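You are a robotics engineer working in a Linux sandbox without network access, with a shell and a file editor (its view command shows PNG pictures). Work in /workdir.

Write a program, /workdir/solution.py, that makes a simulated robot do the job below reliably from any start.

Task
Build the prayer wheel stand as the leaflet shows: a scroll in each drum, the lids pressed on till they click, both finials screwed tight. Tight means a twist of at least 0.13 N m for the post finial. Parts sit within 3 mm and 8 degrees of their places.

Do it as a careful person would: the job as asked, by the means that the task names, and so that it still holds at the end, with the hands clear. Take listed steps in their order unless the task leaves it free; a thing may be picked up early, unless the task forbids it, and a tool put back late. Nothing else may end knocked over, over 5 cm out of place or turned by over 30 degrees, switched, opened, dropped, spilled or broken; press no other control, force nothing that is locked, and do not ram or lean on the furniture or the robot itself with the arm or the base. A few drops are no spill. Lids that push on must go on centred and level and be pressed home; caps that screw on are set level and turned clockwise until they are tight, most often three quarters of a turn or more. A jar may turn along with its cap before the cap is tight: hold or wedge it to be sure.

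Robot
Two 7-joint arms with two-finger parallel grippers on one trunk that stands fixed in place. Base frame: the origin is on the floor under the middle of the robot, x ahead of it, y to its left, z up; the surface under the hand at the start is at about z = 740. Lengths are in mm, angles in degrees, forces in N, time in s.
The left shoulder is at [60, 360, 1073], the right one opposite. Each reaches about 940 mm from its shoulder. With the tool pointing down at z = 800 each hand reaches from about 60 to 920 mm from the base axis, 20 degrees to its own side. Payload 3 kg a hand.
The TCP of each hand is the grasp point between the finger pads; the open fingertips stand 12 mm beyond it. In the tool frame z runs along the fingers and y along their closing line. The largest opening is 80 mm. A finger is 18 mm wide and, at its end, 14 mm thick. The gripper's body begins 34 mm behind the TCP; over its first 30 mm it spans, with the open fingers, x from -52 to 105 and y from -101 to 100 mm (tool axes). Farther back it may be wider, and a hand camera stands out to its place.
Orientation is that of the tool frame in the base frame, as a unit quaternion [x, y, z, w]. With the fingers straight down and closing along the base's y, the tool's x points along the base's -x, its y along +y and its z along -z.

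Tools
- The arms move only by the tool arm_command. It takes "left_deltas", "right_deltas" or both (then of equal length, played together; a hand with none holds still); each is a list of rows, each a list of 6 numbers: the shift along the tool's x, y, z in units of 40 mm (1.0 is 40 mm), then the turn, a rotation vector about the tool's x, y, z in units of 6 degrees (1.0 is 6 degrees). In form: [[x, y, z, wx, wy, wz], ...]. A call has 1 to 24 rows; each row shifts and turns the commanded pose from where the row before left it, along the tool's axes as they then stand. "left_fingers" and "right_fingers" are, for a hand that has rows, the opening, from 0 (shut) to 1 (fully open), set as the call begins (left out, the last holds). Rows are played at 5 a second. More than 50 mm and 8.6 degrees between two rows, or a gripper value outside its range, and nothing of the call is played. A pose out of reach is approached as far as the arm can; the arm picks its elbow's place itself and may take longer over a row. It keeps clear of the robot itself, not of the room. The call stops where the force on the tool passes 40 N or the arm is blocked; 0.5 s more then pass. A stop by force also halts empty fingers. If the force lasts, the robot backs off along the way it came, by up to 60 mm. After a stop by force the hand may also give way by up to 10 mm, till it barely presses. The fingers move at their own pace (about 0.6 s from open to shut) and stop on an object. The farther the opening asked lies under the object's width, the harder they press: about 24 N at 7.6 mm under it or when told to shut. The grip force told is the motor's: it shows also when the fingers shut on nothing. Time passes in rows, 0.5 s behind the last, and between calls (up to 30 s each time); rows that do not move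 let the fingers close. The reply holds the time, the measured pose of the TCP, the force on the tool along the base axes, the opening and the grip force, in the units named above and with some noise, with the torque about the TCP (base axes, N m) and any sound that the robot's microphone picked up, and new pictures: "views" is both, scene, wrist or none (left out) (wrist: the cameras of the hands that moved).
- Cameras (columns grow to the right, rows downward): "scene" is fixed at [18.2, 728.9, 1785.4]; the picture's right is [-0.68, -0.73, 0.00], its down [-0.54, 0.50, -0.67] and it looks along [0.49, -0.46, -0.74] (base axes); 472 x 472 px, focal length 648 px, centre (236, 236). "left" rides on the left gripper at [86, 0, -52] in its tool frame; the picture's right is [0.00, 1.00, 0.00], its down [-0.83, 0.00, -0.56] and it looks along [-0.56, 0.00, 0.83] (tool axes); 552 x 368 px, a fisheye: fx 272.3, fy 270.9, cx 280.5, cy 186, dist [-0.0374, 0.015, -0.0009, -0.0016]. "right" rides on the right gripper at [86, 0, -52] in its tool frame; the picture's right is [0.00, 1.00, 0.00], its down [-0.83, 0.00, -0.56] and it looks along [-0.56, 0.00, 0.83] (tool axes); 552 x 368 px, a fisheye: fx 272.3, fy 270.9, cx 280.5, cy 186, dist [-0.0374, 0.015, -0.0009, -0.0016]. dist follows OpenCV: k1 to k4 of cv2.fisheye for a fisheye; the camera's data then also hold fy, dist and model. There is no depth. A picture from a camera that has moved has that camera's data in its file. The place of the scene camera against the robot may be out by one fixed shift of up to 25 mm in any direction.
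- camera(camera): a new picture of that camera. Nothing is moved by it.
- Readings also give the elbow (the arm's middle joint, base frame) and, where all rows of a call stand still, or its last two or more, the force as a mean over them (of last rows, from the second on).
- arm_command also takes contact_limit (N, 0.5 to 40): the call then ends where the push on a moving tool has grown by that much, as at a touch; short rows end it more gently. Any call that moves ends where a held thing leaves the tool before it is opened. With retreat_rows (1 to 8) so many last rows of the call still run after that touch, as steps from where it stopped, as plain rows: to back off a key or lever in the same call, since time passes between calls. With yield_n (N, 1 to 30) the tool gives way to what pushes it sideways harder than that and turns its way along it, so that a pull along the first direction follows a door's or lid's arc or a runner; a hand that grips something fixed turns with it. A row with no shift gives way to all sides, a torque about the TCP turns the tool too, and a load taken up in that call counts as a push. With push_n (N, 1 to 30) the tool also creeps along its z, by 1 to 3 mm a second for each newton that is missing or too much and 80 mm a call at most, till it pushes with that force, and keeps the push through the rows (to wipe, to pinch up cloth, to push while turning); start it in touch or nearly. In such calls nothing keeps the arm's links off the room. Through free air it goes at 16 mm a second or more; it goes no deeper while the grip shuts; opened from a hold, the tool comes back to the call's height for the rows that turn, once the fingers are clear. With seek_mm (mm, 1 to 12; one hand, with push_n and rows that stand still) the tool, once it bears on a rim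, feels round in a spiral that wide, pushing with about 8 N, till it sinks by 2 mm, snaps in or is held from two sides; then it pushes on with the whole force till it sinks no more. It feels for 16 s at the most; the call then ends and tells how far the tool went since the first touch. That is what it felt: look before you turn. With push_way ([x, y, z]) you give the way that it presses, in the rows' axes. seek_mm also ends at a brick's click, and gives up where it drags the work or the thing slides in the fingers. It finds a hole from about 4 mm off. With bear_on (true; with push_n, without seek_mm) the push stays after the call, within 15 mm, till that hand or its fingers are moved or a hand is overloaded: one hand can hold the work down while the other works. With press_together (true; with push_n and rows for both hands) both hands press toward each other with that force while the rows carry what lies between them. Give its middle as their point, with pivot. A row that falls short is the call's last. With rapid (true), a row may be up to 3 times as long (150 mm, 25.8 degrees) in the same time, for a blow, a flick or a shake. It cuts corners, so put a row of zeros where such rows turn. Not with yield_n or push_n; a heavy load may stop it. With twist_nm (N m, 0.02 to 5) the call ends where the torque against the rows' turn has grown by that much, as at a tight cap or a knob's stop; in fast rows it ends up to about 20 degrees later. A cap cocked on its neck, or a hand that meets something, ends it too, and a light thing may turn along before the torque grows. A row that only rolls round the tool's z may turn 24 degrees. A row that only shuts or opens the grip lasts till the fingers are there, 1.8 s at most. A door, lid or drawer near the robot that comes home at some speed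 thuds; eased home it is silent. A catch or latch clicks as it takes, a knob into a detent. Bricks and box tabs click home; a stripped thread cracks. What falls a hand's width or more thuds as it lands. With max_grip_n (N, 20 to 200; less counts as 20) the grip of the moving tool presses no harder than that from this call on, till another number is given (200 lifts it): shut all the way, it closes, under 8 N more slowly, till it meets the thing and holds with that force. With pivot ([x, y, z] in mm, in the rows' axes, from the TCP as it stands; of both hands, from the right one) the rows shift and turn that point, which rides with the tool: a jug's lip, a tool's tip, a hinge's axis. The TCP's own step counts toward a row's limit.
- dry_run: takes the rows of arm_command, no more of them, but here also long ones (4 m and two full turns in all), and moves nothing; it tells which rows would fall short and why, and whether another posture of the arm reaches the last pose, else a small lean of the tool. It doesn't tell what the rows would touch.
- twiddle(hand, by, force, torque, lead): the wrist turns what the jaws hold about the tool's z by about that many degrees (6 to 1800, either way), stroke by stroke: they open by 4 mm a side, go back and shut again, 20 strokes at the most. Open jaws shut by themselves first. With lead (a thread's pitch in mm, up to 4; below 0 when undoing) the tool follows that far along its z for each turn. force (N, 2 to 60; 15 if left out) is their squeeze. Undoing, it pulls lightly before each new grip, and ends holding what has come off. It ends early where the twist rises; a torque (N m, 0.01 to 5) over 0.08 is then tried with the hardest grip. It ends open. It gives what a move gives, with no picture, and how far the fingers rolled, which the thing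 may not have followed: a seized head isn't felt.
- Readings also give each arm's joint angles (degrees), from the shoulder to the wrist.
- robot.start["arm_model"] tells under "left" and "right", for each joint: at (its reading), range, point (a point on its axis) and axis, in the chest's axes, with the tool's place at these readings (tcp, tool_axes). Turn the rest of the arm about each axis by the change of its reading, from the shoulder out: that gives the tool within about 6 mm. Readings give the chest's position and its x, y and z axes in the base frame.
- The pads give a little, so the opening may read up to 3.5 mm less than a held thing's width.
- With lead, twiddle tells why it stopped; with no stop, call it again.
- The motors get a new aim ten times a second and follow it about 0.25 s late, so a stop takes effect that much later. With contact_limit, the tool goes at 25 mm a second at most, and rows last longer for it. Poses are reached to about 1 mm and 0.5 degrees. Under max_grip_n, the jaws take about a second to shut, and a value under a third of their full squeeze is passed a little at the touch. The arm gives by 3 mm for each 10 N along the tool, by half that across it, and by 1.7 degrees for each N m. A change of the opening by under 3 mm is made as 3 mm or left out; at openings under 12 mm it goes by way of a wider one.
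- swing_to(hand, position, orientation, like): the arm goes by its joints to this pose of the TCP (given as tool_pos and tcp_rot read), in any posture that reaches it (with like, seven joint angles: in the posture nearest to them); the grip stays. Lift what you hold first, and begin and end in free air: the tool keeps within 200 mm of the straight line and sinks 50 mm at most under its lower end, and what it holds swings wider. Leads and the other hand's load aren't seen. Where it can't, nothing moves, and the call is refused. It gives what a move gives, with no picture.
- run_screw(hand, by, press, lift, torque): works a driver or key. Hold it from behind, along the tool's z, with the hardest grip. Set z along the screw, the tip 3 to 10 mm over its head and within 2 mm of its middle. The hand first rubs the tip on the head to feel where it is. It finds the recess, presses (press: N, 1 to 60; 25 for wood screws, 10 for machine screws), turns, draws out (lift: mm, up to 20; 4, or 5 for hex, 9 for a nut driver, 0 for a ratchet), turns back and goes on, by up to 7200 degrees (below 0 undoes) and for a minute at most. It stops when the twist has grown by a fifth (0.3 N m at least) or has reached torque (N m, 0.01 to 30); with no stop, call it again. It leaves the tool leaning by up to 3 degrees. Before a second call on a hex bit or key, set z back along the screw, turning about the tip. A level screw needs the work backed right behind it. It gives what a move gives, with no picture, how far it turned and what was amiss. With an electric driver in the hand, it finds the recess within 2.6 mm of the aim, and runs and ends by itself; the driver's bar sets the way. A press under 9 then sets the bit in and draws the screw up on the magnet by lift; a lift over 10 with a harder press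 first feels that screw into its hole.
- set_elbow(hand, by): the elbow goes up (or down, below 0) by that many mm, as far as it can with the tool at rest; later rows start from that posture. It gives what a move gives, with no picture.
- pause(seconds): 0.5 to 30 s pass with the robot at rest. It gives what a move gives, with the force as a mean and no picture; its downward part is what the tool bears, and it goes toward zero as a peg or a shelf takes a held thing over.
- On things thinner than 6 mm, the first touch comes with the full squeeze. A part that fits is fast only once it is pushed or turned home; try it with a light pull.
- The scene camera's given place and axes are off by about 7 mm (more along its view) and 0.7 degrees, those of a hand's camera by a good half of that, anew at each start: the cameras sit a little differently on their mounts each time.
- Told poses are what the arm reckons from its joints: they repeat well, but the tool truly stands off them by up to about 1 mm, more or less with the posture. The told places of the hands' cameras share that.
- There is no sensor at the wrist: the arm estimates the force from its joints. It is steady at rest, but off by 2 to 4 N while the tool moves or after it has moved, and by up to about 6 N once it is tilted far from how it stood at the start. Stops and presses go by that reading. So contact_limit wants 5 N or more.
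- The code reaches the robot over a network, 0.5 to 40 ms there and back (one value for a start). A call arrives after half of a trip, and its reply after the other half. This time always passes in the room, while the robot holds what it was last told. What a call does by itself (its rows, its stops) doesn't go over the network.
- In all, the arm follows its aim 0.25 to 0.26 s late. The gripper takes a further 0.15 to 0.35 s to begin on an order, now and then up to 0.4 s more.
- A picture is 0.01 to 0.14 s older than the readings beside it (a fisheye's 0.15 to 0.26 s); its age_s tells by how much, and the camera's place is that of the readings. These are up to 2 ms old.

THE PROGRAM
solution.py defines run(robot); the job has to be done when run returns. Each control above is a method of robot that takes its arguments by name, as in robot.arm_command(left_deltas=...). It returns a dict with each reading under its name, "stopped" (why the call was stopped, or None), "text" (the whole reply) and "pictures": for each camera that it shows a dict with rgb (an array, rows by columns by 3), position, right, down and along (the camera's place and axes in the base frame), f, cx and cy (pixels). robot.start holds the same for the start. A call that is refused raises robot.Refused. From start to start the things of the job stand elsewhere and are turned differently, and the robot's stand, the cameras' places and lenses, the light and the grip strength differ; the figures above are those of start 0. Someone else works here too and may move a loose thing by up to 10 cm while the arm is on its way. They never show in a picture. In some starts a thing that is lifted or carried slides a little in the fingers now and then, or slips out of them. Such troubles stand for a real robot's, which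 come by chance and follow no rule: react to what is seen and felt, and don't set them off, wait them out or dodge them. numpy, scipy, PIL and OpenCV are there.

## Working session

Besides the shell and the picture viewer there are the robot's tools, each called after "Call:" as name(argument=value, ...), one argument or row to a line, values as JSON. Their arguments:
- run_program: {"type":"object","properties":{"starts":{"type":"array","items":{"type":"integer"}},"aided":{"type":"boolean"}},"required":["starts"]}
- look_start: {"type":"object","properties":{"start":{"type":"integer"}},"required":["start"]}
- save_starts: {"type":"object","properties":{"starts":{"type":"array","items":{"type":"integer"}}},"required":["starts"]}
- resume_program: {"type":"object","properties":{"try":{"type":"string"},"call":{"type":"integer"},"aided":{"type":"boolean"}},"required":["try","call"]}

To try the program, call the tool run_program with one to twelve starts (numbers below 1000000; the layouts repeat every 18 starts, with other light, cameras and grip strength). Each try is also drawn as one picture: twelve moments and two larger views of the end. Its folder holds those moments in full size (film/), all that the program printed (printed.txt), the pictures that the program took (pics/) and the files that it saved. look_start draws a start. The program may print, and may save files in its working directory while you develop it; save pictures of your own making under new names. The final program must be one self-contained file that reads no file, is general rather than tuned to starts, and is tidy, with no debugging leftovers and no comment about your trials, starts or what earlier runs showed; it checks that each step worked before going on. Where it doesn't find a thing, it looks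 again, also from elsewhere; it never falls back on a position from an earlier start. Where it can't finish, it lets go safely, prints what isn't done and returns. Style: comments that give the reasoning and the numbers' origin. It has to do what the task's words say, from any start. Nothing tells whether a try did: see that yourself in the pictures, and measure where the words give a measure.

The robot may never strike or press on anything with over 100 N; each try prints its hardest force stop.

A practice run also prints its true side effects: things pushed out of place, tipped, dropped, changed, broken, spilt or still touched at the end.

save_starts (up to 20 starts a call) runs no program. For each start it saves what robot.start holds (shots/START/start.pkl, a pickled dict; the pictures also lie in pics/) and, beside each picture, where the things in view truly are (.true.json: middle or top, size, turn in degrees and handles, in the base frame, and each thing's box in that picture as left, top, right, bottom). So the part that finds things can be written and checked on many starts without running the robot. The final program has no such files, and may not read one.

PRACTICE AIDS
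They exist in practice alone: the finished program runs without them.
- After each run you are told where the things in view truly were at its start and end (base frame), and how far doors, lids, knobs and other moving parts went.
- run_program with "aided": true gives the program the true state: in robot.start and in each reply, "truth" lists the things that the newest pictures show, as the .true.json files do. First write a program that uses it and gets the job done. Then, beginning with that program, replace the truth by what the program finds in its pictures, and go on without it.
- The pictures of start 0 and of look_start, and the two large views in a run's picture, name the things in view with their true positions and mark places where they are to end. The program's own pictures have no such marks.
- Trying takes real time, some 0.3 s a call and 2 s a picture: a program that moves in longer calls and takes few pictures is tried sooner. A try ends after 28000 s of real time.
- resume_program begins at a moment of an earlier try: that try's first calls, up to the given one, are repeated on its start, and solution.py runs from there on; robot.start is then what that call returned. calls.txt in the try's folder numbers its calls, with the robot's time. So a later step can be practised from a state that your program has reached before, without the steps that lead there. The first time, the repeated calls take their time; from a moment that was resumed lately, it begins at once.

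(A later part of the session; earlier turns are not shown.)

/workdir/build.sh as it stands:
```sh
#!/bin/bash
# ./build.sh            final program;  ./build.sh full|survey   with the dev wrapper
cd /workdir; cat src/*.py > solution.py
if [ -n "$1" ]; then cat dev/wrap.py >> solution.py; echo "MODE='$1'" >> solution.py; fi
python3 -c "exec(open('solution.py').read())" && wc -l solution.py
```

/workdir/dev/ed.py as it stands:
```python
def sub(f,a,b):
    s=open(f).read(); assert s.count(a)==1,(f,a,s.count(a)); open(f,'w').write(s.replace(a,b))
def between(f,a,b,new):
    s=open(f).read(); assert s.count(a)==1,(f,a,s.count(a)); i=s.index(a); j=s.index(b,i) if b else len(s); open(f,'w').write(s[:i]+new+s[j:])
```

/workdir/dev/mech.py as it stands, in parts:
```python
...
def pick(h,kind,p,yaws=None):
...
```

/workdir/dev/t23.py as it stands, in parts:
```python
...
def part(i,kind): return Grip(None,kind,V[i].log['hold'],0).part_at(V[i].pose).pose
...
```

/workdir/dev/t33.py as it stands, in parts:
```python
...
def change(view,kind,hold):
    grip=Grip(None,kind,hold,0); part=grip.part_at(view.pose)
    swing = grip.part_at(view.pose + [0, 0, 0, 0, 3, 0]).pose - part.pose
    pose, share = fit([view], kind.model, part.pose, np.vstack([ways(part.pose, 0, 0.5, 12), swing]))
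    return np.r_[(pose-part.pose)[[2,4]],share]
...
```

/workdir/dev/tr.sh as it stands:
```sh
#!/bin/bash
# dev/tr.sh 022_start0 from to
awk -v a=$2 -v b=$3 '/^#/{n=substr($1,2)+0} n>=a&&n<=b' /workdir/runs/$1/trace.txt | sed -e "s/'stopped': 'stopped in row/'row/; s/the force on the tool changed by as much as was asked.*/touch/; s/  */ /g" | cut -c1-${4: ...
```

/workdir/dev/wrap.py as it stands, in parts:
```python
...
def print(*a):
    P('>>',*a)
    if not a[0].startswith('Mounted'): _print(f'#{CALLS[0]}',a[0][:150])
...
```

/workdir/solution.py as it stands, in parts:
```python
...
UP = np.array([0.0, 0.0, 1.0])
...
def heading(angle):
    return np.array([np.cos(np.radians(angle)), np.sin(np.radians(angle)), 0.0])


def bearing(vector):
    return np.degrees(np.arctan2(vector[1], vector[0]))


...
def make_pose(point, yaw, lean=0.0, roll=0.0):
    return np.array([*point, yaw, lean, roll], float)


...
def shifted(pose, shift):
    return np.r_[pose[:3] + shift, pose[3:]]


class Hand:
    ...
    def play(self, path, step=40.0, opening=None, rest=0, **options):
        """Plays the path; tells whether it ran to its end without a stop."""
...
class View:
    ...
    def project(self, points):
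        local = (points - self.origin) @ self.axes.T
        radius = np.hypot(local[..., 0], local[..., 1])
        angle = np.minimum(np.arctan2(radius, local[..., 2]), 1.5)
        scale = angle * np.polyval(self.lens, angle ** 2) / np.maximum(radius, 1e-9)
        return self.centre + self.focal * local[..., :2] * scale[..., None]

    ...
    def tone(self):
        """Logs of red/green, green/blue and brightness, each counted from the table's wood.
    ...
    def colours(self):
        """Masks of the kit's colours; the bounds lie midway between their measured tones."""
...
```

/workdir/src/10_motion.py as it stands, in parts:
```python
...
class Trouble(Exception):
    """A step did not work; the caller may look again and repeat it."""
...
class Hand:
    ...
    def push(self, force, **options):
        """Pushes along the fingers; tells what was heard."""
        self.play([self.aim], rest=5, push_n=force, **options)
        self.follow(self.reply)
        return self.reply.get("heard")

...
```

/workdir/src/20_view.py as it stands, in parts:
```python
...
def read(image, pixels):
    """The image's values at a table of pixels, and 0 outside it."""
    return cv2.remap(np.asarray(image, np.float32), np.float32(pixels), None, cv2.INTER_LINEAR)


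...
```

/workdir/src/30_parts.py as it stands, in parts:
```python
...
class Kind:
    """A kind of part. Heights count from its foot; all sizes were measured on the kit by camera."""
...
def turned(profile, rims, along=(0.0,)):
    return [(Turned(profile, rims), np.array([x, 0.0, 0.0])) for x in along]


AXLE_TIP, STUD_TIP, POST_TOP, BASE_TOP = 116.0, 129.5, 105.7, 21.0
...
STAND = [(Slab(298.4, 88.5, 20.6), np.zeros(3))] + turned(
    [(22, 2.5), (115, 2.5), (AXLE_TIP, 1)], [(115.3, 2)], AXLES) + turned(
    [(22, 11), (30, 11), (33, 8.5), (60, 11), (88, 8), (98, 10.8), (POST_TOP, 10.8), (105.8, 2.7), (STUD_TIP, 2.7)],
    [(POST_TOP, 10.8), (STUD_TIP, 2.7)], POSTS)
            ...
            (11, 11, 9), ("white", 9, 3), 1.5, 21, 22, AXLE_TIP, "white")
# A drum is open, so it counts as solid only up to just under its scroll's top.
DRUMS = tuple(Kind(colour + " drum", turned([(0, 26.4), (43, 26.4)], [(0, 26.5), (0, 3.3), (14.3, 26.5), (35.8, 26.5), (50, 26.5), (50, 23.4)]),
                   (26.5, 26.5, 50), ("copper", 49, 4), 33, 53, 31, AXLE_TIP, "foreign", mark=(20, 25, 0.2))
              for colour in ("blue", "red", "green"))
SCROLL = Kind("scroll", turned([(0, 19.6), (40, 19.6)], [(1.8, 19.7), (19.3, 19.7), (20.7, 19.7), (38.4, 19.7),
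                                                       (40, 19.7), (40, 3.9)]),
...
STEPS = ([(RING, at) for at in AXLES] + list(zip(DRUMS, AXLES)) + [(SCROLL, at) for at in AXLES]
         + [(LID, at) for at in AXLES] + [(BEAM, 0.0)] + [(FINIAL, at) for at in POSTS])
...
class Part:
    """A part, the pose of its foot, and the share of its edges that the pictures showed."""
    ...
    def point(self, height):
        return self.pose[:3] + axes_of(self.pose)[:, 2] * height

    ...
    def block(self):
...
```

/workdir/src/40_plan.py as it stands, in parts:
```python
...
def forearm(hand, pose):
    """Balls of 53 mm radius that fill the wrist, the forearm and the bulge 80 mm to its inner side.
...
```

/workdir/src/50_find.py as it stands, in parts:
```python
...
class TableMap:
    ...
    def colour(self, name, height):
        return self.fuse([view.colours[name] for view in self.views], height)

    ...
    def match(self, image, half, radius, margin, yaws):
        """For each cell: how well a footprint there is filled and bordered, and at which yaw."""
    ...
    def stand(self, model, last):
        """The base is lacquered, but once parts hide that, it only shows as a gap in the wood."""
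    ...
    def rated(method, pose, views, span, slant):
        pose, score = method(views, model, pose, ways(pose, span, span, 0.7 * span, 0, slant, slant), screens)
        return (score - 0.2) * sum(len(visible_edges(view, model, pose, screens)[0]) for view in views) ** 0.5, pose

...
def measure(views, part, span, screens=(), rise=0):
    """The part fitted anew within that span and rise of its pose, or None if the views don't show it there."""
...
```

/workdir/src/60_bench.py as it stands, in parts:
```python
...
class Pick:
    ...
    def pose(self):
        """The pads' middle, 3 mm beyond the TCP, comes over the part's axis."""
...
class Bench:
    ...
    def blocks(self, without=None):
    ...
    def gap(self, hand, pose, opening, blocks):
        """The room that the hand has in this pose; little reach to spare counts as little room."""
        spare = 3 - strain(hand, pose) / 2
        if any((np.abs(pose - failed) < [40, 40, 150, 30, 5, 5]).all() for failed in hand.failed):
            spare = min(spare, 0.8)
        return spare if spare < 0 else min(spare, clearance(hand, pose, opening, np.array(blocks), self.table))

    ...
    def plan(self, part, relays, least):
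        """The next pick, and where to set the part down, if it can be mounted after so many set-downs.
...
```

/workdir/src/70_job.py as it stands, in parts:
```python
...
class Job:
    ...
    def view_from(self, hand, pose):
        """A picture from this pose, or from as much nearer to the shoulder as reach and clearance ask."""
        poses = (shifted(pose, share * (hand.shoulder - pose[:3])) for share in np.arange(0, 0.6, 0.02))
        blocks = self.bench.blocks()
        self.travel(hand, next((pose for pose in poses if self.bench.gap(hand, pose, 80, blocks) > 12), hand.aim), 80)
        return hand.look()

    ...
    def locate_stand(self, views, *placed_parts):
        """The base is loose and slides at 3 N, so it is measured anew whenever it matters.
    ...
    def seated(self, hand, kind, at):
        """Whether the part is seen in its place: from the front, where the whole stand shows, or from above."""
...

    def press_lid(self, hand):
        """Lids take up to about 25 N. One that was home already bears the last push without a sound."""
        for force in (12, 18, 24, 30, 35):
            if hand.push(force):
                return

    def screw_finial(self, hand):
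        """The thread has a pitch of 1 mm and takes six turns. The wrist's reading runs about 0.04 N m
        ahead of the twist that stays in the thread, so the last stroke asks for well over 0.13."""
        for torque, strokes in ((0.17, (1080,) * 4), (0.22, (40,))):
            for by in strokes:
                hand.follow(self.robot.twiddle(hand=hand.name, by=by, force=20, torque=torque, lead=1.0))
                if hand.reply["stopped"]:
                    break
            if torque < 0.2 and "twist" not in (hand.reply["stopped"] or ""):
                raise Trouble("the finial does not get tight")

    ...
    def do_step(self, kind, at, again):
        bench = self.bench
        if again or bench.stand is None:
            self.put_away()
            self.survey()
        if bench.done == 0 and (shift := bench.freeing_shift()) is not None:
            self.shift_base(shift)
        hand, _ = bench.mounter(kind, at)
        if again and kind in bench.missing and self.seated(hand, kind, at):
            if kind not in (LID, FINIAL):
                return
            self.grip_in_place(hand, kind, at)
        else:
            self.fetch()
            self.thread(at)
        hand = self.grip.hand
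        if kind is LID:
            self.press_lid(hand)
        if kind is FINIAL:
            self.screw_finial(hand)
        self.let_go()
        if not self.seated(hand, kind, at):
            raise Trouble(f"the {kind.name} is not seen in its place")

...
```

```bash
cd /workdir
cat > /tmp/e.py <<'E'
exec(open('/workdir/dev/ed.py').read())
f='src/70_job.py'
between(f,'    def press_lid(self, hand):','    def screw_finial','''    def press_lid(self, hand, again):
        """Lids take up to about 25 N. One that bears all these pushes in silence a second time was home already."""
        if not any(hand.push(force) for force in (12, 18, 24, 30, 35)) and not again:
            raise Trouble("the lid does not click")

''')
sub(f,'self.press_lid(hand)','self.press_lid(hand, in_place)')
sub(f,'''        if again and kind in bench.missing and self.seated(hand, kind, at):
''','''        if in_place := again and kind in bench.missing and self.seated(hand, kind, at):
''')
E
python3 /tmp/e.py; awk 'length>120 {print FILENAME":"FNR": "length": "$0}' src/*.py; python3 -m pyflakes --version 2>&1 | head -1; grep -c "'push_n': 35" runs/02[3-8]*/trace.txt | grep -v ":0"; grep -h "push_n': \(12\|18\|24\|30\|35\)}.*heard" runs/02[3-8]*/trace.txt | sed "s/.*push_n': \([0-9]*\).*heard': '\([a-z]*\).*/\1 \2/" | sort | uniq -c;  grep -h "heard" runs/02[3-8]*/trace.txt | grep -v "push_n': \(12\|18\|24\|30\|35\)}" | cut -c1-200 | sed "s/.*arm_command \({[^}]*}\).*heard': '\([a-z ,]*\).*/\1 \2/" | sort | uniq -c
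```

```text
src/30_parts.py:65: 144: DRUMS = tuple(Kind(colour + " drum", turned([(0, 26.4), (43, 26.4)], [(0, 26.5), (0, 3.3), (14.3, 26.5), (35.8, 26.5), (50, 26.5), (50, 23.4)]),
src/50_find.py:76: 121:             return [block(pose[:3] + (depth - 35) * heading(pose[3]), self.table + (depth + 10) / np.tan(np.radians(28)),
src/50_find.py:88: 122:             footprint = ((length, width), 0, margin, range(-180, 0, 4)) if kind.long else ((0, 0), width - 1, margin, [0])
src/50_find.py:171: 124:         poses = [pose for _, pose in sorted((rated(method, pose, *scope) for pose in poses), key=lambda result: -result[0])]
src/50_find.py:175: 122:     return measure(views, Part(kind, make_pose(poses[0][:3] - kind.size[2] / 2 * axis, bearing(-axis), lean)), 1, screens)
src/50_find.py:198: 123:     return (shown * [read(view.colours[colour], spots) for view, spots in zip(views, pixels)]).sum() / (shown.sum() + 1e-6)
src/50_find.py:206: 124:     circles = [[part.point(part.kind.size[2]) + radius * heading(angle) for angle in range(0, 360, 10)] for radius in radii]
src/60_bench.py:110: 127:         return STAND + [(shape, offset + [at, 0, kind.seat]) for kind, at in STEPS[:self.done] for shape, offset in kind.model]
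src/60_bench.py:253: 122:         return next(filter(None, (self.plan(part, relays, least) for relays in range(fewest, 3) for part in parts)), None)
src/70_job.py:150: 123:             if change[4] > 90 or change.max() > 2.5 and bench.gap(hand, pick.pose, pick.opening, bench.blocks(part)) < 1.5:
src/70_job.py:197: 123:         self.locate_stand([self.view_from(hand, make_pose(bench.stand[:3] + (STUD_TIP + 30) * UP, bearing(-bench.front)))])
src/70_job.py:202: 121:         hand.play([shifted(hold, 7 * UP), shifted(hold, 7 * UP + shift), shifted(hold, shift)], step=4, contact_limit=15)
python3.13: No module named pyflakes
      4 12 snap
     20 18 snap
     20 24 snap
      4 30 snap
      5 {'left_fingers': 0.4375} thud
      1 {'left_fingers': 0.4875} thud
      2 {'left_fingers': 0.4} thud
      3 {'left_fingers': 0.6625} thud
      6 {'left_fingers': 0.8375} thud
      1 {'left_fingers': 1.0} thud
      2 {'right_fingers': 0.4375} thud
      1 {'right_fingers': 0.4} thud
      2 {'views': 'wrist', 'left_fingers': 0.4375} thud
      4 {'views': 'wrist', 'left_fingers': 0.4} thud
      4 {'views': 'wrist', 'left_fingers': 0.6625} thud
      7 {'views': 'wrist', 'left_fingers': 0.8375} thud
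      1 {} 
      1 {} t
      1 {} th
      2 {} thu
      1 {} thud
```

```bash
cd /workdir; cat > /tmp/e.py <<'E'
exec(open('/workdir/dev/ed.py').read())
between('src/30_parts.py','# A drum is open','SCROLL = Kind','''# A drum is open, so it counts as solid only up to just under its scroll's top.
DRUM = turned([(0, 26.4), (43, 26.4)], [(0, 26.5), (0, 3.3), (14.3, 26.5), (35.8, 26.5), (50, 26.5), (50, 23.4)])
DRUMS = tuple(Kind(colour + " drum", DRUM, (26.5, 26.5, 50), ("copper", 49, 4), 33, 53, 31, AXLE_TIP, "foreign",
                   mark=(20, 25, 0.2)) for colour in ("blue", "red", "green"))
''')
f='src/50_find.py'
sub(f,'''            return [block(pose[:3] + (depth - 35) * heading(pose[3]), self.table + (depth + 10) / np.tan(np.radians(28)),
                          0, (5, 222), pose[3]) for depth in range(0, 150, 10)]
''','''            steepness = 1 / np.tan(np.radians(28))
            return [block(pose[:3] + (depth - 35) * heading(pose[3]), self.table + (depth + 10) * steepness,
                          0, (5, 222), pose[3]) for depth in range(0, 150, 10)]
''')
sub(f,'''            footprint = ((length, width), 0, margin, range(-180, 0, 4)) if kind.long else ((0, 0), width - 1, margin, [0])
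            scores, yaws = self.match(self.colour(colour, height)[0], *footprint)
''','''            *footprint, yaws = ((length, width), 0, range(-180, 0, 4)) if kind.long else ((0, 0), width - 1, [0])
            scores, yaws = self.match(self.colour(colour, height)[0], *footprint, margin, yaws)
''')
sub(f,'''        poses = [pose for _, pose in sorted((rated(method, pose, *scope) for pose in poses), key=lambda result: -result[0])]
        poses = poses[:count]
''','''        results = sorted((rated(method, pose, *scope) for pose in poses), key=lambda result: -result[0])
        poses = [pose for _, pose in results[:count]]
''')
sub(f,'''    return measure(views, Part(kind, make_pose(poses[0][:3] - kind.size[2] / 2 * axis, bearing(-axis), lean)), 1, screens)
''','''    foot = poses[0][:3] - kind.size[2] / 2 * axis
    return measure(views, Part(kind, make_pose(foot, bearing(-axis), lean)), 1, screens)
''')
sub(f,'''    return (shown * [read(view.colours[colour], spots) for view, spots in zip(views, pixels)]).sum() / (shown.sum() + 1e-6)
''','''    coloured = [read(view.colours[colour], spots) for view, spots in zip(views, pixels)]
    return (shown * coloured).sum() / (shown.sum() + 1e-6)
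''')
sub(f,'''    circles = [[part.point(part.kind.size[2]) + radius * heading(angle) for angle in range(0, 360, 10)] for radius in radii]
    dark, light = read(view.tone[..., 2], view.project(np.array(circles)))
''','''    circles = [[radius * heading(angle) for angle in range(0, 360, 10)] for radius in radii]
    dark, light = read(view.tone[..., 2], view.project(part.point(part.kind.size[2]) + circles))
''')
f='src/60_bench.py'
sub(f,'''        return STAND + [(shape, offset + [at, 0, kind.seat]) for kind, at in STEPS[:self.done] for shape, offset in kind.model]
''','''        return STAND + [(shape, offset + [at, 0, kind.seat])
                        for kind, at in STEPS[:self.done] for shape, offset in kind.model]
''')
sub(f,'''        return next(filter(None, (self.plan(part, relays, least) for relays in range(fewest, 3) for part in parts)), None)
''','''        plans = (self.plan(part, relays, least) for relays in range(fewest, 3) for part in parts)
        return next(filter(None, plans), None)
''')
f='src/70_job.py'
sub(f,'''            if change[4] > 90 or change.max() > 2.5 and bench.gap(hand, pick.pose, pick.opening, bench.blocks(part)) < 1.5:
''','''            cramped = bench.gap(hand, pick.pose, pick.opening, bench.blocks(part)) < 1.5
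            if change[4] > 90 or change.max() > 2.5 and cramped:
''')
sub(f,'''        self.locate_stand([self.view_from(hand, make_pose(bench.stand[:3] + (STUD_TIP + 30) * UP, bearing(-bench.front)))])
''','''        lookout = make_pose(bench.stand[:3] + (STUD_TIP + 30) * UP, bearing(-bench.front))
        self.locate_stand([self.view_from(hand, lookout)])
''')
sub(f,'''        hand.play([shifted(hold, 7 * UP), shifted(hold, 7 * UP + shift), shifted(hold, shift)], step=4, contact_limit=15)
''','''        hand.play([shifted(hold, way) for way in (7 * UP, 7 * UP + shift, shift)], step=4, contact_limit=15)
''')
E
python3 /tmp/e.py; ./build.sh; awk 'length>120' solution.py; python3 - <<'E'
import ast,re
s=open('/workdir/solution.py').read(); t=ast.parse(s)
names=[a.asname or a.name for n in ast.walk(t) if isinstance(n,(ast.Import,ast.ImportFrom)) for a in n.names]+[n.name for n in ast.walk(t) if isinstance(n,(ast.FunctionDef,ast.ClassDef))]+[x.id for n in t.body if isinstance(n,ast.Assign) for x in ast.walk(n) if isinstance(x,ast.Name) and isinstance(x.ctx,ast.Store)]
print([n for n in names if len(re.findall(r'\b'+n+r'\b',s))<2])
E
rm -rf bak/src_031; cp -r src bak/src_031; rm -rf runs/02[78]*/pics; df -h /workdir | tail -1; ./build.sh drop
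```

```text
1518 solution.py
[]
/dev/vda        252G  2.2G   79G   3% /
1645 solution.py
```

Call:
run_program(
  starts=[17,10,39,41],
  aided=true,
)

```text
start 17: the program ran to its end; ended at 2281 s after 939 calls; force stops 0; side effects: none; picture: runs/031_start17/film.png
truly, at the start (base frame, mm): shell bearing ring middle [685.0, -282.0, 744.0], turned -97.0 degrees; blue prayer drum middle [730.0, 352.0, 765.0], turned 16.0 degrees; mantra scroll middle [815.0, 142.0, 760.0], turned -13.0 degrees; shell bearing ring middle [507.0, -313.0, 744.0], turned 34.0 degrees; red prayer drum middle [532.0, 466.0, 765.0], turned 62.0 degrees; mantra scroll middle [657.0, 429.0, 760.0], turned 172.0 degrees; shell bearing ring middle [760.0, -286.0, 744.0], turned -160.0 degrees; green prayer drum middle [540.0, 364.0, 765.0], turned 77.0 degrees; mantra scroll middle [759.0, 516.0, 760.0], turned 43.0 degrees; top beam middle [593.0, -78.0, 747.0], turned 83.0 degrees; drum lid middle [827.0, -142.0, 753.0], turned 115.0 degrees; drum lid middle [712.0, -113.0, 753.0], turned 31.0 degrees; drum lid middle [512.0, -124.0, 753.0], turned 178.0 degrees; post finial middle [619.0, -315.0, 753.0], turned 114.0 degrees; post finial middle [667.0, -183.0, 753.0], turned 176.0 degrees; wheel stand base middle [700.0, 100.0, 805.0], turned -90.0 degrees
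truly, at the end (base frame, mm): blue prayer drum middle [700.0, 172.0, 796.0], turned -38.0 degrees; red prayer drum middle [700.0, 99.0, 796.0], turned -8.0 degrees; green prayer drum middle [700.0, 27.0, 796.0], turned 27.0 degrees; top beam middle [700.0, 100.0, 853.0], turned 90.0 degrees; drum lid middle [700.0, 99.0, 829.0], turned 89.0 degrees; drum lid middle [700.0, 172.0, 829.0], turned 159.0 degrees; drum lid middle [700.0, 27.0, 829.0], turned -67.0 degrees; post finial middle [699.0, 224.0, 878.0], turned 134.0 degrees; post finial middle [699.0, -26.0, 878.0], turned -39.0 degrees; wheel stand base middle [699.0, 99.0, 805.0], turned -90.0 degrees; leaflet middle [981.0, 147.0, 873.0], turned -98.0 degrees
#99 Trouble with the ring: dropped on purpose.
#235 Trouble with the red drum: dropped on purpose.
#340 Trouble with the scroll: dropped on purpose.
#516 Trouble with the lid: dropped on purpose.
#742 Trouble with the finial: the left hand does not get there.
#822 Trouble with the finial: dropped on purpose.
#881 Trouble with the finial: the finial does not get tight.
#939 The stand is built.

start 10: the program ran to its end; ended at 1587 s after 718 calls; force stops 0; side effects: pw lid2 on the floor; picture: runs/031_start10/film.png
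truly, at the start (base frame, mm): shell bearing ring middle [564.0, 14.0, 744.0], turned 178.0 degrees; blue prayer drum middle [794.0, 472.0, 765.0], turned 48.0 degrees; mantra scroll middle [698.0, 482.0, 760.0], turned 85.0 degrees; shell bearing ring middle [683.0, -342.0, 744.0], turned -88.0 degrees; red prayer drum middle [634.0, 564.0, 765.0], turned -78.0 degrees; mantra scroll middle [757.0, 139.0, 760.0], turned -107.0 degrees; shell bearing ring middle [790.0, -283.0, 744.0], turned -12.0 degrees; green prayer drum middle [492.0, 19.0, 765.0], turned -163.0 degrees; mantra scroll middle [528.0, 482.0, 760.0], turned 151.0 degrees; top beam middle [550.0, 223.0, 747.0], turned -93.0 degrees; drum lid middle [580.0, -155.0, 753.0], turned 10.0 degrees; drum lid middle [557.0, -243.0, 753.0], turned -37.0 degrees; drum lid middle [665.0, -452.0, 753.0], turned -88.0 degrees; post finial middle [523.0, -330.0, 753.0], turned -173.0 degrees; post finial middle [459.0, -315.0, 753.0], turned -109.0 degrees; wheel stand base middle [650.0, 50.0, 805.0], turned -90.0 degrees
truly, at the end (base frame, mm): 
#104 Trouble with the ring: dropped on purpose.
#206 Trouble with the red drum: the left hand was stopped: stopped in row 3 (left hand): the held thing left the tool; the commanded pose is now the measur
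#295 Trouble with the scroll: dropped on purpose.
#398 Trouble with the scroll: the left hand was stopped: stopped in row 3 (left hand): the held thing left the tool; the commanded pose is now the measured
#528 Trouble with the lid: dropped on purpose.
#573 Trouble with the lid: no lid can be taken.
#623 Trouble with the lid: no lid can be taken.
#668 Trouble with the lid: no lid can be taken.
#711 Trouble with the lid: no lid can be taken.
#718 Not mounted: lid, beam, finial, finial.

start 39: the program ran to its end; ended at 2489 s after 1184 calls; force stops 0; side effects: none; picture: runs/031_start39/film.png
truly, at the start (base frame, mm): shell bearing ring middle [639.0, -231.0, 744.0], turned -177.0 degrees; blue prayer drum middle [632.0, 384.0, 765.0], turned -177.0 degrees; mantra scroll middle [722.0, 277.0, 760.0], turned -83.0 degrees; shell bearing ring middle [837.0, -196.0, 744.0], turned 124.0 degrees; red prayer drum middle [594.0, 492.0, 765.0], turned -180.0 degrees; mantra scroll middle [446.0, 275.0, 760.0], turned -7.0 degrees; shell bearing ring middle [571.0, -227.0, 744.0], turned 42.0 degrees; green prayer drum middle [527.0, 304.0, 765.0], turned 45.0 degrees; mantra scroll middle [822.0, 448.0, 760.0], turned -137.0 degrees; top beam middle [528.0, 29.0, 747.0], turned -104.0 degrees; drum lid middle [538.0, -350.0, 753.0], turned -137.0 degrees; drum lid middle [473.0, -250.0, 753.0], turned 173.0 degrees; drum lid middle [686.0, -377.0, 753.0], turned 154.0 degrees; post finial middle [753.0, 3.0, 753.0], turned 126.0 degrees; post finial middle [623.0, -178.0, 753.0], turned -17.0 degrees; wheel stand base middle [650.0, 50.0, 805.0], turned -90.0 degrees
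truly, at the end (base frame, mm): blue prayer drum middle [652.0, 123.0, 796.0], turned 134.0 degrees; shell bearing ring middle [651.0, -21.0, 766.0], turned -86.0 degrees; red prayer drum middle [651.0, 51.0, 796.0], turned 115.0 degrees; mantra scroll middle [651.0, -22.0, 795.0], turned -179.0 degrees; green prayer drum middle [651.0, -21.0, 796.0], turned 111.0 degrees; top beam middle [500.0, 120.0, 747.0], turned -90.0 degrees; drum lid middle [652.0, 123.0, 829.0], turned -86.0 degrees; drum lid middle [590.0, -51.0, 764.0], turned 148.0 degrees; drum lid middle [651.0, 51.0, 829.0], turned -157.0 degrees; post finial middle [550.0, -140.0, 758.0], turned -40.0 degrees; post finial middle [623.0, -178.0, 753.0], turned -17.0 degrees; wheel stand base middle [651.0, 50.0, 805.0], turned -90.0 degrees; leaflet middle [928.0, 107.0, 873.0], turned -98.0 degrees
#130 Trouble with the ring: dropped on purpose.
#256 Trouble with the green drum: dropped on purpose.
#341 Trouble with the scroll: dropped on purpose.
#554 Trouble with the lid: dropped on purpose.
#790 Trouble with the lid: it does not get into the hand.
#889 Trouble with the lid: the left hand was stopped: stopped in row 3 (left hand): the held thing left the tool; the commanded pose is now the measured on
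#943 Trouble with the lid: the left hand was stopped: stopped in row 4 (left hand): the held thing left the tool; the commanded pose is now the measured on
#1179 Trouble with the lid: it does not get into the hand.
#1184 Not mounted: lid, beam, finial, finial.

start 41: the program ran to its end; ended at 1254 s after 513 calls; force stops 1, the hardest at 64 N; side effects: none; picture: runs/031_start41/film.png
truly, at the start (base frame, mm): shell bearing ring middle [599.0, 47.0, 744.0], turned -139.0 degrees; blue prayer drum middle [560.0, 537.0, 765.0], turned 78.0 degrees; mantra scroll middle [780.0, 496.0, 760.0], turned 33.0 degrees; shell bearing ring middle [574.0, -89.0, 744.0], turned 9.0 degrees; red prayer drum middle [646.0, 610.0, 765.0], turned 131.0 degrees; mantra scroll middle [694.0, 503.0, 760.0], turned -33.0 degrees; shell bearing ring middle [818.0, -80.0, 744.0], turned -172.0 degrees; green prayer drum middle [759.0, 215.0, 765.0], turned -107.0 degrees; mantra scroll middle [577.0, 705.0, 760.0], turned -88.0 degrees; top beam middle [482.0, 263.0, 747.0], turned -79.0 degrees; drum lid middle [498.0, 54.0, 753.0], turned 140.0 degrees; drum lid middle [667.0, -76.0, 753.0], turned 165.0 degrees; drum lid middle [709.0, -182.0, 753.0], turned 119.0 degrees; post finial middle [604.0, -160.0, 753.0], turned 91.0 degrees; post finial middle [677.0, 50.0, 753.0], turned -142.0 degrees; wheel stand base middle [650.0, 250.0, 805.0], turned -90.0 degrees
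truly, at the end (base frame, mm): shell bearing ring middle [651.0, 323.0, 766.0], turned 2.0 degrees; blue prayer drum middle [560.0, 537.0, 765.0], turned 78.0 degrees; mantra scroll middle [780.0, 496.0, 760.0], turned 33.0 degrees; shell bearing ring middle [643.0, 353.0, 766.0], turned -2.0 degrees; red prayer drum middle [646.0, 610.0, 765.0], turned 131.0 degrees; mantra scroll middle [694.0, 503.0, 760.0], turned -33.0 degrees; shell bearing ring middle [651.0, 250.0, 766.0], turned 5.0 degrees; green prayer drum middle [759.0, 215.0, 765.0], turned -107.0 degrees; mantra scroll middle [577.0, 705.0, 760.0], turned -88.0 degrees; top beam middle [482.0, 263.0, 747.0], turned -79.0 degrees; drum lid middle [498.0, 54.0, 753.0], turned 140.0 degrees; drum lid middle [667.0, -76.0, 753.0], turned 165.0 degrees; drum lid middle [709.0, -182.0, 753.0], turned 119.0 degrees; post finial middle [604.0, -160.0, 753.0], turned 91.0 degrees; post finial middle [677.0, 50.0, 753.0], turned -142.0 degrees; wheel stand base middle [650.0, 250.0, 805.0], turned -90.0 degrees
#48 Trouble with the ring: dropped on purpose.
#157 Trouble with the ring: no ring can be taken.
#203 Trouble with the ring: no ring can be taken.
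#246 Trouble with the ring: no ring can be taken.
#407 Trouble with the ring: the left hand was stopped: stopped in row 4 (left hand): the force on the tool passed its limit at 64 N (the readings are from 
#510 Trouble with the ring: no ring can be taken.
#513 Not mounted: ring, blue drum, red drum, green drum, scroll, scroll, scroll, lid, lid, lid, beam, finial, finial.
```

```bash
cd /workdir; ./build.sh
ls runs/031*; dev/tr.sh 031_start17 715 939 | grep -v "^ (" | cut -c1-230
```

```text
1518 solution.py
runs/031_start10:
calls.txt
film
film.png
log2.pkl
pics
printed.txt
solution.py
trace.txt

runs/031_start17:
calls.txt
film
film.png
log2.pkl
pics
printed.txt
solution.py
trace.txt

runs/031_start39:
calls.txt
film
film.png
log2.pkl
pics
printed.txt
solution.py
trace.txt

runs/031_start41:
calls.txt
film
film.png
log2.pkl
pics
printed.txt
solution.py
trace.txt
#717 held true-est [-0.3 -0.2 -0.1] 
#717 stand [702.15 100.80 740.72 -89.63] change [1.2 -0.4 0.0 0.4] [[700.0, 100.0, 805.0]]
#720 held true-est [-0.7 -0.7 0.5] 
#720 stand [702.78 100.83 740.72 -89.29] change [0.6 0.0 0.0 0.3] [[700.0, 100.0, 805.0]]
#722 arm_command {'contact_limit': 7} [700.1 226.3 880.3] F [1.5 0.8 -1.0] op 25.3 {'row 3 (left hand): touch
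#722 threaded: off seat [-0.5 0.3 5.3 -0.2] F [1.5, 0.8, -1.0]
#723 twiddle {'hand': 'left', 'by': 1080, 'force': 20, 'torque': 0.17, 'lead': 1.0} [699.5 225.8 877.5] F [0.9 0.4 -0.2] op 40.6 {'fingers rolled': '1040.0', 'strokes': '7'}
#724 twiddle {'hand': 'left', 'by': 1080, 'force': 20, 'torque': 0.17, 'lead': 1.0} [699.6 225.4 876.2] F [-0.6 0.9 -0.9] op 40.3 {'fingers rolled': '900.0', 'strokes': '6'}
#725 twiddle {'hand': 'left', 'by': 1080, 'force': 20, 'torque': 0.17, 'lead': 1.0} [698.8 227.0 875.2] F [0.1 0.5 -1.2] op 39.4 {'stopped': 'the twist at the wrist rose to the torque asked for', 'fin
#726 twiddle {'hand': 'left', 'by': 40, 'force': 20, 'torque': 0.22, 'lead': 1.0} [699.4 225.9 875.1] F [0.9 0.4 1.0] op 38.4 {'stopped': 'the twist at the wrist rose to the torque asked for', 'finger
#731 stand [701.84 101.36 740.72 -89.75] change [-0.9 0.5 0.0 -0.5] [[700.0, 101.0, 805.0]]
#731 measure pic 193 ok share 0.79 cov 1.00 d [-1.5 0.4 -1.2 0.0] true-est [-0.8 -0.8 0.8]
#731 seated
#731 >> Mounted the finial.
#731 take finial [685.7 -185.2 753.7 -5.1 90.0] left [-5 30] t 1656
#734 measure pic 194 ok share 0.85 cov 1.00 d [-0.8 1.8 0.0 0.7] true-est [0.1 -1.0 -0.7]
#737 taken op 25.3 miss [0.3 0.2 -0.3 -0.1] j [50 68 -11 66 -24 26 63]
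#742 >> Trouble with the finial: the left hand does not get there.
#746 set down [629.9 -129.1 762.2 -89.7 -3.4 0.2] as [630.1 -140.3 753.7 -89.8 90.0]
#785 survey: table 740.72 stand [701.1 101.0 740.7 -89.7] leaf [893.4 165.5 1.0 -0.2] missing [] mounts ['[0.59 -1.70 4.70 0.01 0.02 0.03]', '[4.81 -1.61 3.07 -0.28 0.11 -0.05]']
#785 take finial [626.5 -134.6 753.7 264.9 90.0] left [-95 0] t 1752
#789 measure pic 213 ok share 0.74 cov 1.00 d [-0.4 1.9 0.0 0.1] true-est [-0.7 -1.2 -0.7]
#792 taken op 24.6 miss [0.2 -0.2 0.3 -0.0] j [34 61 9 72 -11 48 -50]
#797 set down [597.8 -123.0 754.2 -29.7 0.0 0.0] as [610.3 -129.8 753.7 -29.5 90.0]
#797 take finial [610.3 -129.8 753.7 -29.5 90.0] left [-30 30] t 1796
#801 measure pic 214 ok share 0.80 cov 1.00 d [-0.6 1.0 0.0 0.1] true-est [0.9 -1.0 -0.7]
#804 taken op 24.6 miss [-0.4 -0.3 -0.3 -0.3] j [53 53 -12 102 -4 -2 22]
#809 arm_command {'contact_limit': 7} [599.4 -130.4 759.9] F [-0.3 2.6 1.1] op 24.6 {'row 6 (left hand): touch
#810 set down [599.2 -130.4 758.8 -149.7 -50.0 0.0] as [599.8 -130.1 740.7 -150.0 0.0]
#810 take finial [599.8 -130.1 740.7 -150.0 0.0] left [-80 0] t 1820
#815 measure pic 215 ok share 0.92 cov 0.98 d [1.0 1.8 0.0 0.0] true-est [-0.8 -0.7 -0.7]
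#818 taken op 25.3 miss [-0.2 -0.0 0.4 -0.1] j [33 58 12 78 -15 46 -30]
#819 hold [0.8 0.5 -15.6 0.0 0.1 -0.2] change [0.8 0.5 -0.7 0.0 0.0 0.0]
#822 arm_command {'left_fingers': 0.4875} [655.5 -23.6 916.3] F [0.5 0.3 -0.5] op 39.0 {'heard': 'thud'}
#822 DROP finial 125 45 thud
#822 >> Trouble with the finial: dropped on purpose.
#862 survey: table 740.72 stand [701.5 100.6 740.7 -89.8] leaf [893.4 165.5 1.0 -0.2] missing [] mounts ['[0.59 -1.70 4.70 0.01 0.02 0.03]', '[4.81 -1.61 3.07 -0.28 0.11 -0.05]']
#862 take finial [603.8 -24.1 740.7 0.0 0.0] left [-20 0] t 1909
#866 measure pic 235 ok share 0.79 cov 0.92 d [-1.4 1.6 0.0 0.0] true-est [0.7 -0.6 -0.7]
#869 taken op 24.3 miss [0.1 -1.2 -0.5 0.2] j [44 48 -9 98 11 36 9]
#870 hold [0.1 0.9 -14.5 0.0 0.0 -0.1] change [0.6 0.9 -0.5 0.0 0.0 0.0]
#873 held true-est [-0.9 -0.5 -0.5] 
#873 stand [701.19 101.11 740.72 -90.14] change [-0.4 0.5 0.0 -0.4] [[700.0, 101.0, 805.0]]
#876 held true-est [-0.8 -0.6 -0.6] 
#876 stand [702.62 100.72 740.72 -90.44] change [1.4 -0.4 0.0 -0.3] [[700.0, 101.0, 805.0]]
#878 arm_command {'contact_limit': 7} [701.2 -24.8 880.5] F [-0.5 1.5 -4.6] op 24.3 {'row 3 (left hand): touch
#878 threaded: off seat [0.4 -0.7 5.6 -0.2] F [-0.5, 1.5, -4.6]
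#879 twiddle {'hand': 'left', 'by': 1080, 'force': 20, 'torque': 0.17, 'lead': 1.0} [699.4 -25.7 886.8] F [0.3 1.1 -0.1] op 38.4 {'fingers rolled': '1040.0', 'strokes': '7'}
#880 twiddle {'hand': 'left', 'by': 1080, 'force': 20, 'torque': 0.17, 'lead': 1.0} [698.1 -25.2 885.3] F [0.6 0.6 -0.2] op 38.4 {'fingers rolled': '910.0', 'strokes': '6'}
#881 twiddle {'hand': 'left', 'by': 1080, 'force': 20, 'torque': 0.17, 'lead': 1.0} [697.9 -25.3 888.6] F [0.3 1.5 0.0] op 16.6 {'stopped': 'the grip shut on nothing', 'fingers rolled': '363.0', 'stro
#881 >> Trouble with the finial: the finial does not get tight.
#922 survey: table 740.72 stand [700.5 99.5 740.7 -90.3] leaf [893.4 165.5 1.0 -0.2] missing ['finial'] mounts ['[0.59 -1.70 4.70 0.01 0.02 0.03]', '[4.81 -1.61 3.07 -0.28 0.11 -0.05]']
#924 stand [700.07 98.87 740.72 -90.26] change [-0.4 -0.7 0.0 0.0] [[698.0, 99.0, 805.0]]
#924 measure pic 257 ok share 0.78 cov 1.00 d [-1.8 0.6 -0.6 0.0] true-est [0.3 -0.4 0.2]
#924 seated
#928 twiddle {'hand': 'left', 'by': 1080, 'force': 20, 'torque': 0.17, 'lead': 1.0} [699.2 -26.2 874.9] F [1.3 0.5 1.6] op 39.4 {'stopped': 'the twist at the wrist rose to the torque asked for', 'fing
#929 twiddle {'hand': 'left', 'by': 40, 'force': 20, 'torque': 0.22, 'lead': 1.0} [699.4 -25.6 874.9] F [1.3 0.9 0.5] op 38.7 {'stopped': 'the twist at the wrist rose to the torque asked for', 'finger
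#933 stand [701.18 98.73 740.72 -89.96] change [1.1 -0.1 0.0 0.3] [[699.0, 99.0, 805.0]]
#933 measure pic 258 ok share 0.83 cov 1.00 d [-1.7 0.6 -0.8 0.0] true-est [-0.6 -0.3 0.4]
#933 seated
#933 >> Mounted the finial.
#936 swing_to {'hand': 'left', 'position': [600.0, 600.0, 980.0], 'like': [-24, 15, 0, 117, 0, 48, -24], 'orientation': [0.0, 1.0, 0.0, 0.0]} [600.1 600.0 979.9] F [0.6 1.0 -1.1] op 79.7 {}
#939 >> The stand is built.
#939 real 3137 s; pics 259
```

```bash
cd /workdir; dev/tr.sh 031_start41 40 513 | grep -v -E "^ \(|swing_to| stand \[" | cut -c1-230; grep -h "^#407" runs/031_start41/trace.txt | cut -c1-400
```

```text
#41 measure pic 18 ok share 0.90 cov 1.00 d [-0.3 0.4 0.0 0.0] true-est [-0.0 0.8 -0.6]
#44 taken op 20.9 miss [0.3 0.1 -0.6 -0.2] j [43 50 -2 92 2 38 -40]
#45 hold [0.2 0.3 -12.8 0.0 0.0 0.2] change [0.1 0.3 0.2 0.0 0.0 0.0]
#48 arm_command {'left_fingers': 0.4375} [631.4 353.4 898.5] F [-1.3 2.5 0.4] op 34.8 {'heard': 'thud'}
#48 DROP ring -104 20 thud
#48 >> Trouble with the ring: dropped on purpose.
#89 measure pic 38 NONE share 0.21 cov 0.00 d [2.0 0.7 -2.4 0.0] true-est [-9.7 30.5 1.8]
#91 measure pic 39 NONE share 0.20 cov 0.14 d [-0.1 0.9 -2.6 0.0] true-est [-7.4 30.5 2.0]
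#91 NOT SEATED
#91 FALLEN ring ('[643 353 767]', '[133 0]', np.float64(0.97), 22) truth {((643.0, 353.0, 766.0), 0)} pics 20
#91 take ring [599.4 46.5 740.1 0.0 0.0] left [-70 0] t 200
#95 measure pic 40 NONE share 0.11 cov 0.00 d [2.1 8.0 0.0 0.0] true-est [-24.5 66.5 -0.6]
#96 SEARCH [599.4 46.5 744.6]
#103 near: [('lid', '[498 53 740 0 0 0]'), ('lid', '[667 -77 740 0 0 0]'), ('finial', '[691 60 753 40 90 0]'), ('ring', '[577 120 740 0 0 0]')] missing []
#103 NOT TAKEN op 79.8 miss [-0.4 0.9 126.7 -110.0] j [12 28 19 111 -13 43 -141]
#103 take ring [577.4 120.2 740.1 0.0 0.0] left [-205 0] t 250
#106 measure pic 44 ok share 0.98 cov 1.00 d [-0.5 0.1 0.0 0.0] true-est [0.2 0.7 -0.6]
#109 taken op 20.9 miss [-0.0 0.5 -0.4 0.0] j [7 38 16 120 -24 26 -164]
#110 hold [0.2 0.6 -13.4 0.0 -0.0 0.2] change [0.5 0.6 -0.3 0.0 0.0 0.0]
#113 held true-est [-0.9 0.8 -0.3] 
#116 held true-est [0.0 0.5 0.1] 
#118 threaded: off seat [-0.5 -0.4 51.4 0.2] F [-0.2, 0.1, -0.3]
#122 measure pic 48 ok share 0.89 cov 0.91 d [-1.0 0.3 2.0 0.0] true-est [0.3 0.5 -2.5]
#122 seated
#122 >> Mounted the ring.
#122 take ring [817.5 -80.9 740.1 0.0 0.0] right [200 -10] t 146
#127 measure pic 49 ok share 0.95 cov 1.00 d [1.1 0.7 0.0 0.0] true-est [-0.5 0.2 -0.6]
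#130 taken op 20.5 miss [0.7 -0.7 0.1 0.2] j [4 76 31 53 -38 49 -166]
#135 set down [590.3 0.5 755.0 59.9 -10.0 0.0] as [591.3 0.1 740.1 60.0 0.0]
#135 take ring [591.3 0.1 740.1 60.0 0.0] left [-75 0] t 294
#141 measure pic 50 ok share 0.98 cov 1.00 d [0.3 1.1 0.0 0.0] true-est [-0.5 0.9 -0.6]
#144 taken op 20.9 miss [0.8 0.1 0.1 -0.3] j [31 44 3 104 -4 32 -39]
#145 hold [-0.2 0.2 -13.3 0.0 -0.1 0.1] change [-0.1 0.2 0.3 0.0 0.0 0.0]
#148 held true-est [-0.1 0.3 -0.6] 
#151 held true-est [0.2 0.4 0.0] 
#153 threaded: off seat [0.4 -0.2 52.5 -0.1] F [-0.3, 0.9, 0.7]
#157 measure pic 54 ok share 0.89 cov 0.91 d [-1.8 -0.2 4.9 0.0] true-est [1.9 0.3 -5.5]
#157 seated
#157 >> Mounted the ring.
#157 >> Trouble with the ring: no ring can be taken.
#201 measure pic 73 NONE share 0.28 cov 0.00 d [-0.3 0.5 -5.9 0.0] true-est [0.7 71.7 5.4]
#203 measure pic 74 NONE share 0.38 cov 0.00 d [-0.1 0.4 -6.0 0.0] true-est [0.4 72.4 5.5]
#203 NOT SEATED
#203 FALLEN ring ('[643 353 767]', '[170 0]', np.float64(0.96), 22) truth {((643.0, 353.0, 766.0), 0)} pics 55
#203 >> Trouble with the ring: no ring can be taken.
#244 measure pic 93 NONE share 0.27 cov 0.00 d [-0.7 -0.3 -6.0 0.0] true-est [1.1 72.5 5.5]
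#246 measure pic 94 NONE share 0.32 cov 0.00 d [-0.2 -2.0 4.0 0.0] true-est [0.8 75.2 -4.6]
#246 NOT SEATED
#246 FALLEN ring ('[643 353 767]', '[82 0]', np.float64(0.99), 22) truth {((643.0, 353.0, 766.0), 0)} pics 75
#246 >> Trouble with the ring: no ring can be taken.
#288 measure pic 113 NONE share 0.33 cov 0.00 d [-0.4 0.1 -6.0 0.0] true-est [0.6 72.0 5.5]
#290 measure pic 114 NONE share 0.31 cov 0.00 d [-0.3 0.6 -6.0 0.0] true-est [0.8 72.2 5.5]
#290 NOT SEATED
#290 FALLEN ring ('[643 353 767]', '[143 0]', np.float64(0.95), 22) truth {((643.0, 353.0, 766.0), 0)} pics 95
#290 take ring [643.3 352.9 762.3 143.4 0.0] left [-97 -20] t 716
#293 measure pic 115 NONE share 0.79 cov 0.00 d [0.0 0.9 0.0 0.0] true-est [-0.3 -0.8 -0.8]
#294 SEARCH [643.3 352.9 766.8]
#348 near: [('beam', '[482 263 740 -79 0 0]'), ('green drum', '[759 214 740 0 0 0]'), ('scroll', '[780 495 740 0 0 0]'), ('scroll', '[695 503 740 0 0 0]')] missing ['ring']
#348 NOT TAKEN op 80.0 miss [-5.1 103.2 111.2 96.6] j [2 38 -13 90 3 83 -11]
#348 FALLEN ring ('[643 353 767]', '[66 0]', np.float64(0.98), 22) truth {((643.0, 353.0, 766.0), 0)} pics 119
#348 take ring [643.4 352.8 762.1 65.7 0.0] left [-94 -20] t 840
#352 measure pic 137 NONE share 0.87 cov 0.12 d [-0.2 0.9 0.0 0.0] true-est [-0.1 -0.7 -0.6]
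#353 SEARCH [643.4 352.8 766.6]
#404 near: [('beam', '[482 263 740 -79 0 0]'), ('green drum', '[759 214 740 0 0 0]'), ('scroll', '[695 502 740 0 0 0]'), ('scroll', '[780 495 740 0 0 0]')] missing ['ring']
#404 NOT TAKEN op 79.6 miss [-54.7 171.8 111.9 94.5] j [14 36 -33 100 9 78 -23]
#404 FALLEN ring ('[643 353 767]', '[69 0]', np.float64(0.98), 22) truth {((643.0, 353.0, 766.0), 0)} pics 141
#404 take ring [643.0 353.0 762.3 69.3 0.0] left [-106 -40] t 965
#407 arm_command {} [643.6 350.6 834.5] F [-1.6 1.2 3.9] op 27.6 {'row 4 (left hand): the force on the tool passed its limit at 64 N (the readings are from after the ', 'stops so far': '1, the hardest
#407 >> Trouble with the ring: the left hand was stopped: stopped in row 4 (left hand): the force on the tool passed its limit at 64 N (the readings are from after the stop); the commanded pose is now
#451 measure pic 177 NONE share 0.28 cov 0.00 d [2.0 -1.8 2.4 0.0] true-est [-1.9 73.8 -3.0]
#453 measure pic 178 NONE share 0.37 cov 0.00 d [-0.1 -2.0 3.4 0.0] true-est [0.6 74.9 -3.9]
#453 NOT SEATED
#453 FALLEN ring ('[644 353 767]', '[-147 0]', np.float64(0.95), 22) truth {((643.0, 353.0, 766.0), 0)} pics 159
#453 take ring [643.6 352.8 762.0 -146.9 0.0] left [-97 -20] t 1095
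#456 measure pic 179 NONE share 0.86 cov 0.00 d [-0.2 0.2 0.0 0.0] true-est [-0.3 -0.0 -0.5]
#457 SEARCH [643.6 352.8 766.5]
#510 near: [('beam', '[482 264 740 -79 0 0]'), ('green drum', '[759 214 740 0 0 0]'), ('scroll', '[780 495 740 0 0 0]'), ('scroll', '[695 503 740 0 0 0]')] missing ['ring']
#510 NOT TAKEN op 80.0 miss [-0.7 143.3 111.7 97.1] j [-1 40 -13 86 2 84 -14]
#510 FALLEN ring ('[643 353 767]', '[48 0]', np.float64(0.94), 22) truth {((643.0, 353.0, 766.0), 0)} pics 183
#510 >> Trouble with the ring: no ring can be taken.
#513 >> Not mounted: ring, blue drum, red drum, green drum, scroll, scroll, scroll, lid, lid, lid, beam, finial, finial.
#513 real 1350 s; pics 201
#407      arm_command {} [643.6 350.6 834.5] F [-1.6 1.2 3.9] op 27.6 {'stopped': 'stopped in row 4 (left hand): the force on the tool passed its limit at 64 N (the readings are from after the ', 'stops so far': '1, the hardest at 64 N'}
#407  >> Trouble with the ring: the left hand was stopped: stopped in row 4 (left hand): the force on the tool passed its limit at 64 N (the readings are from after the stop); the commanded pose is now the measured one.
```

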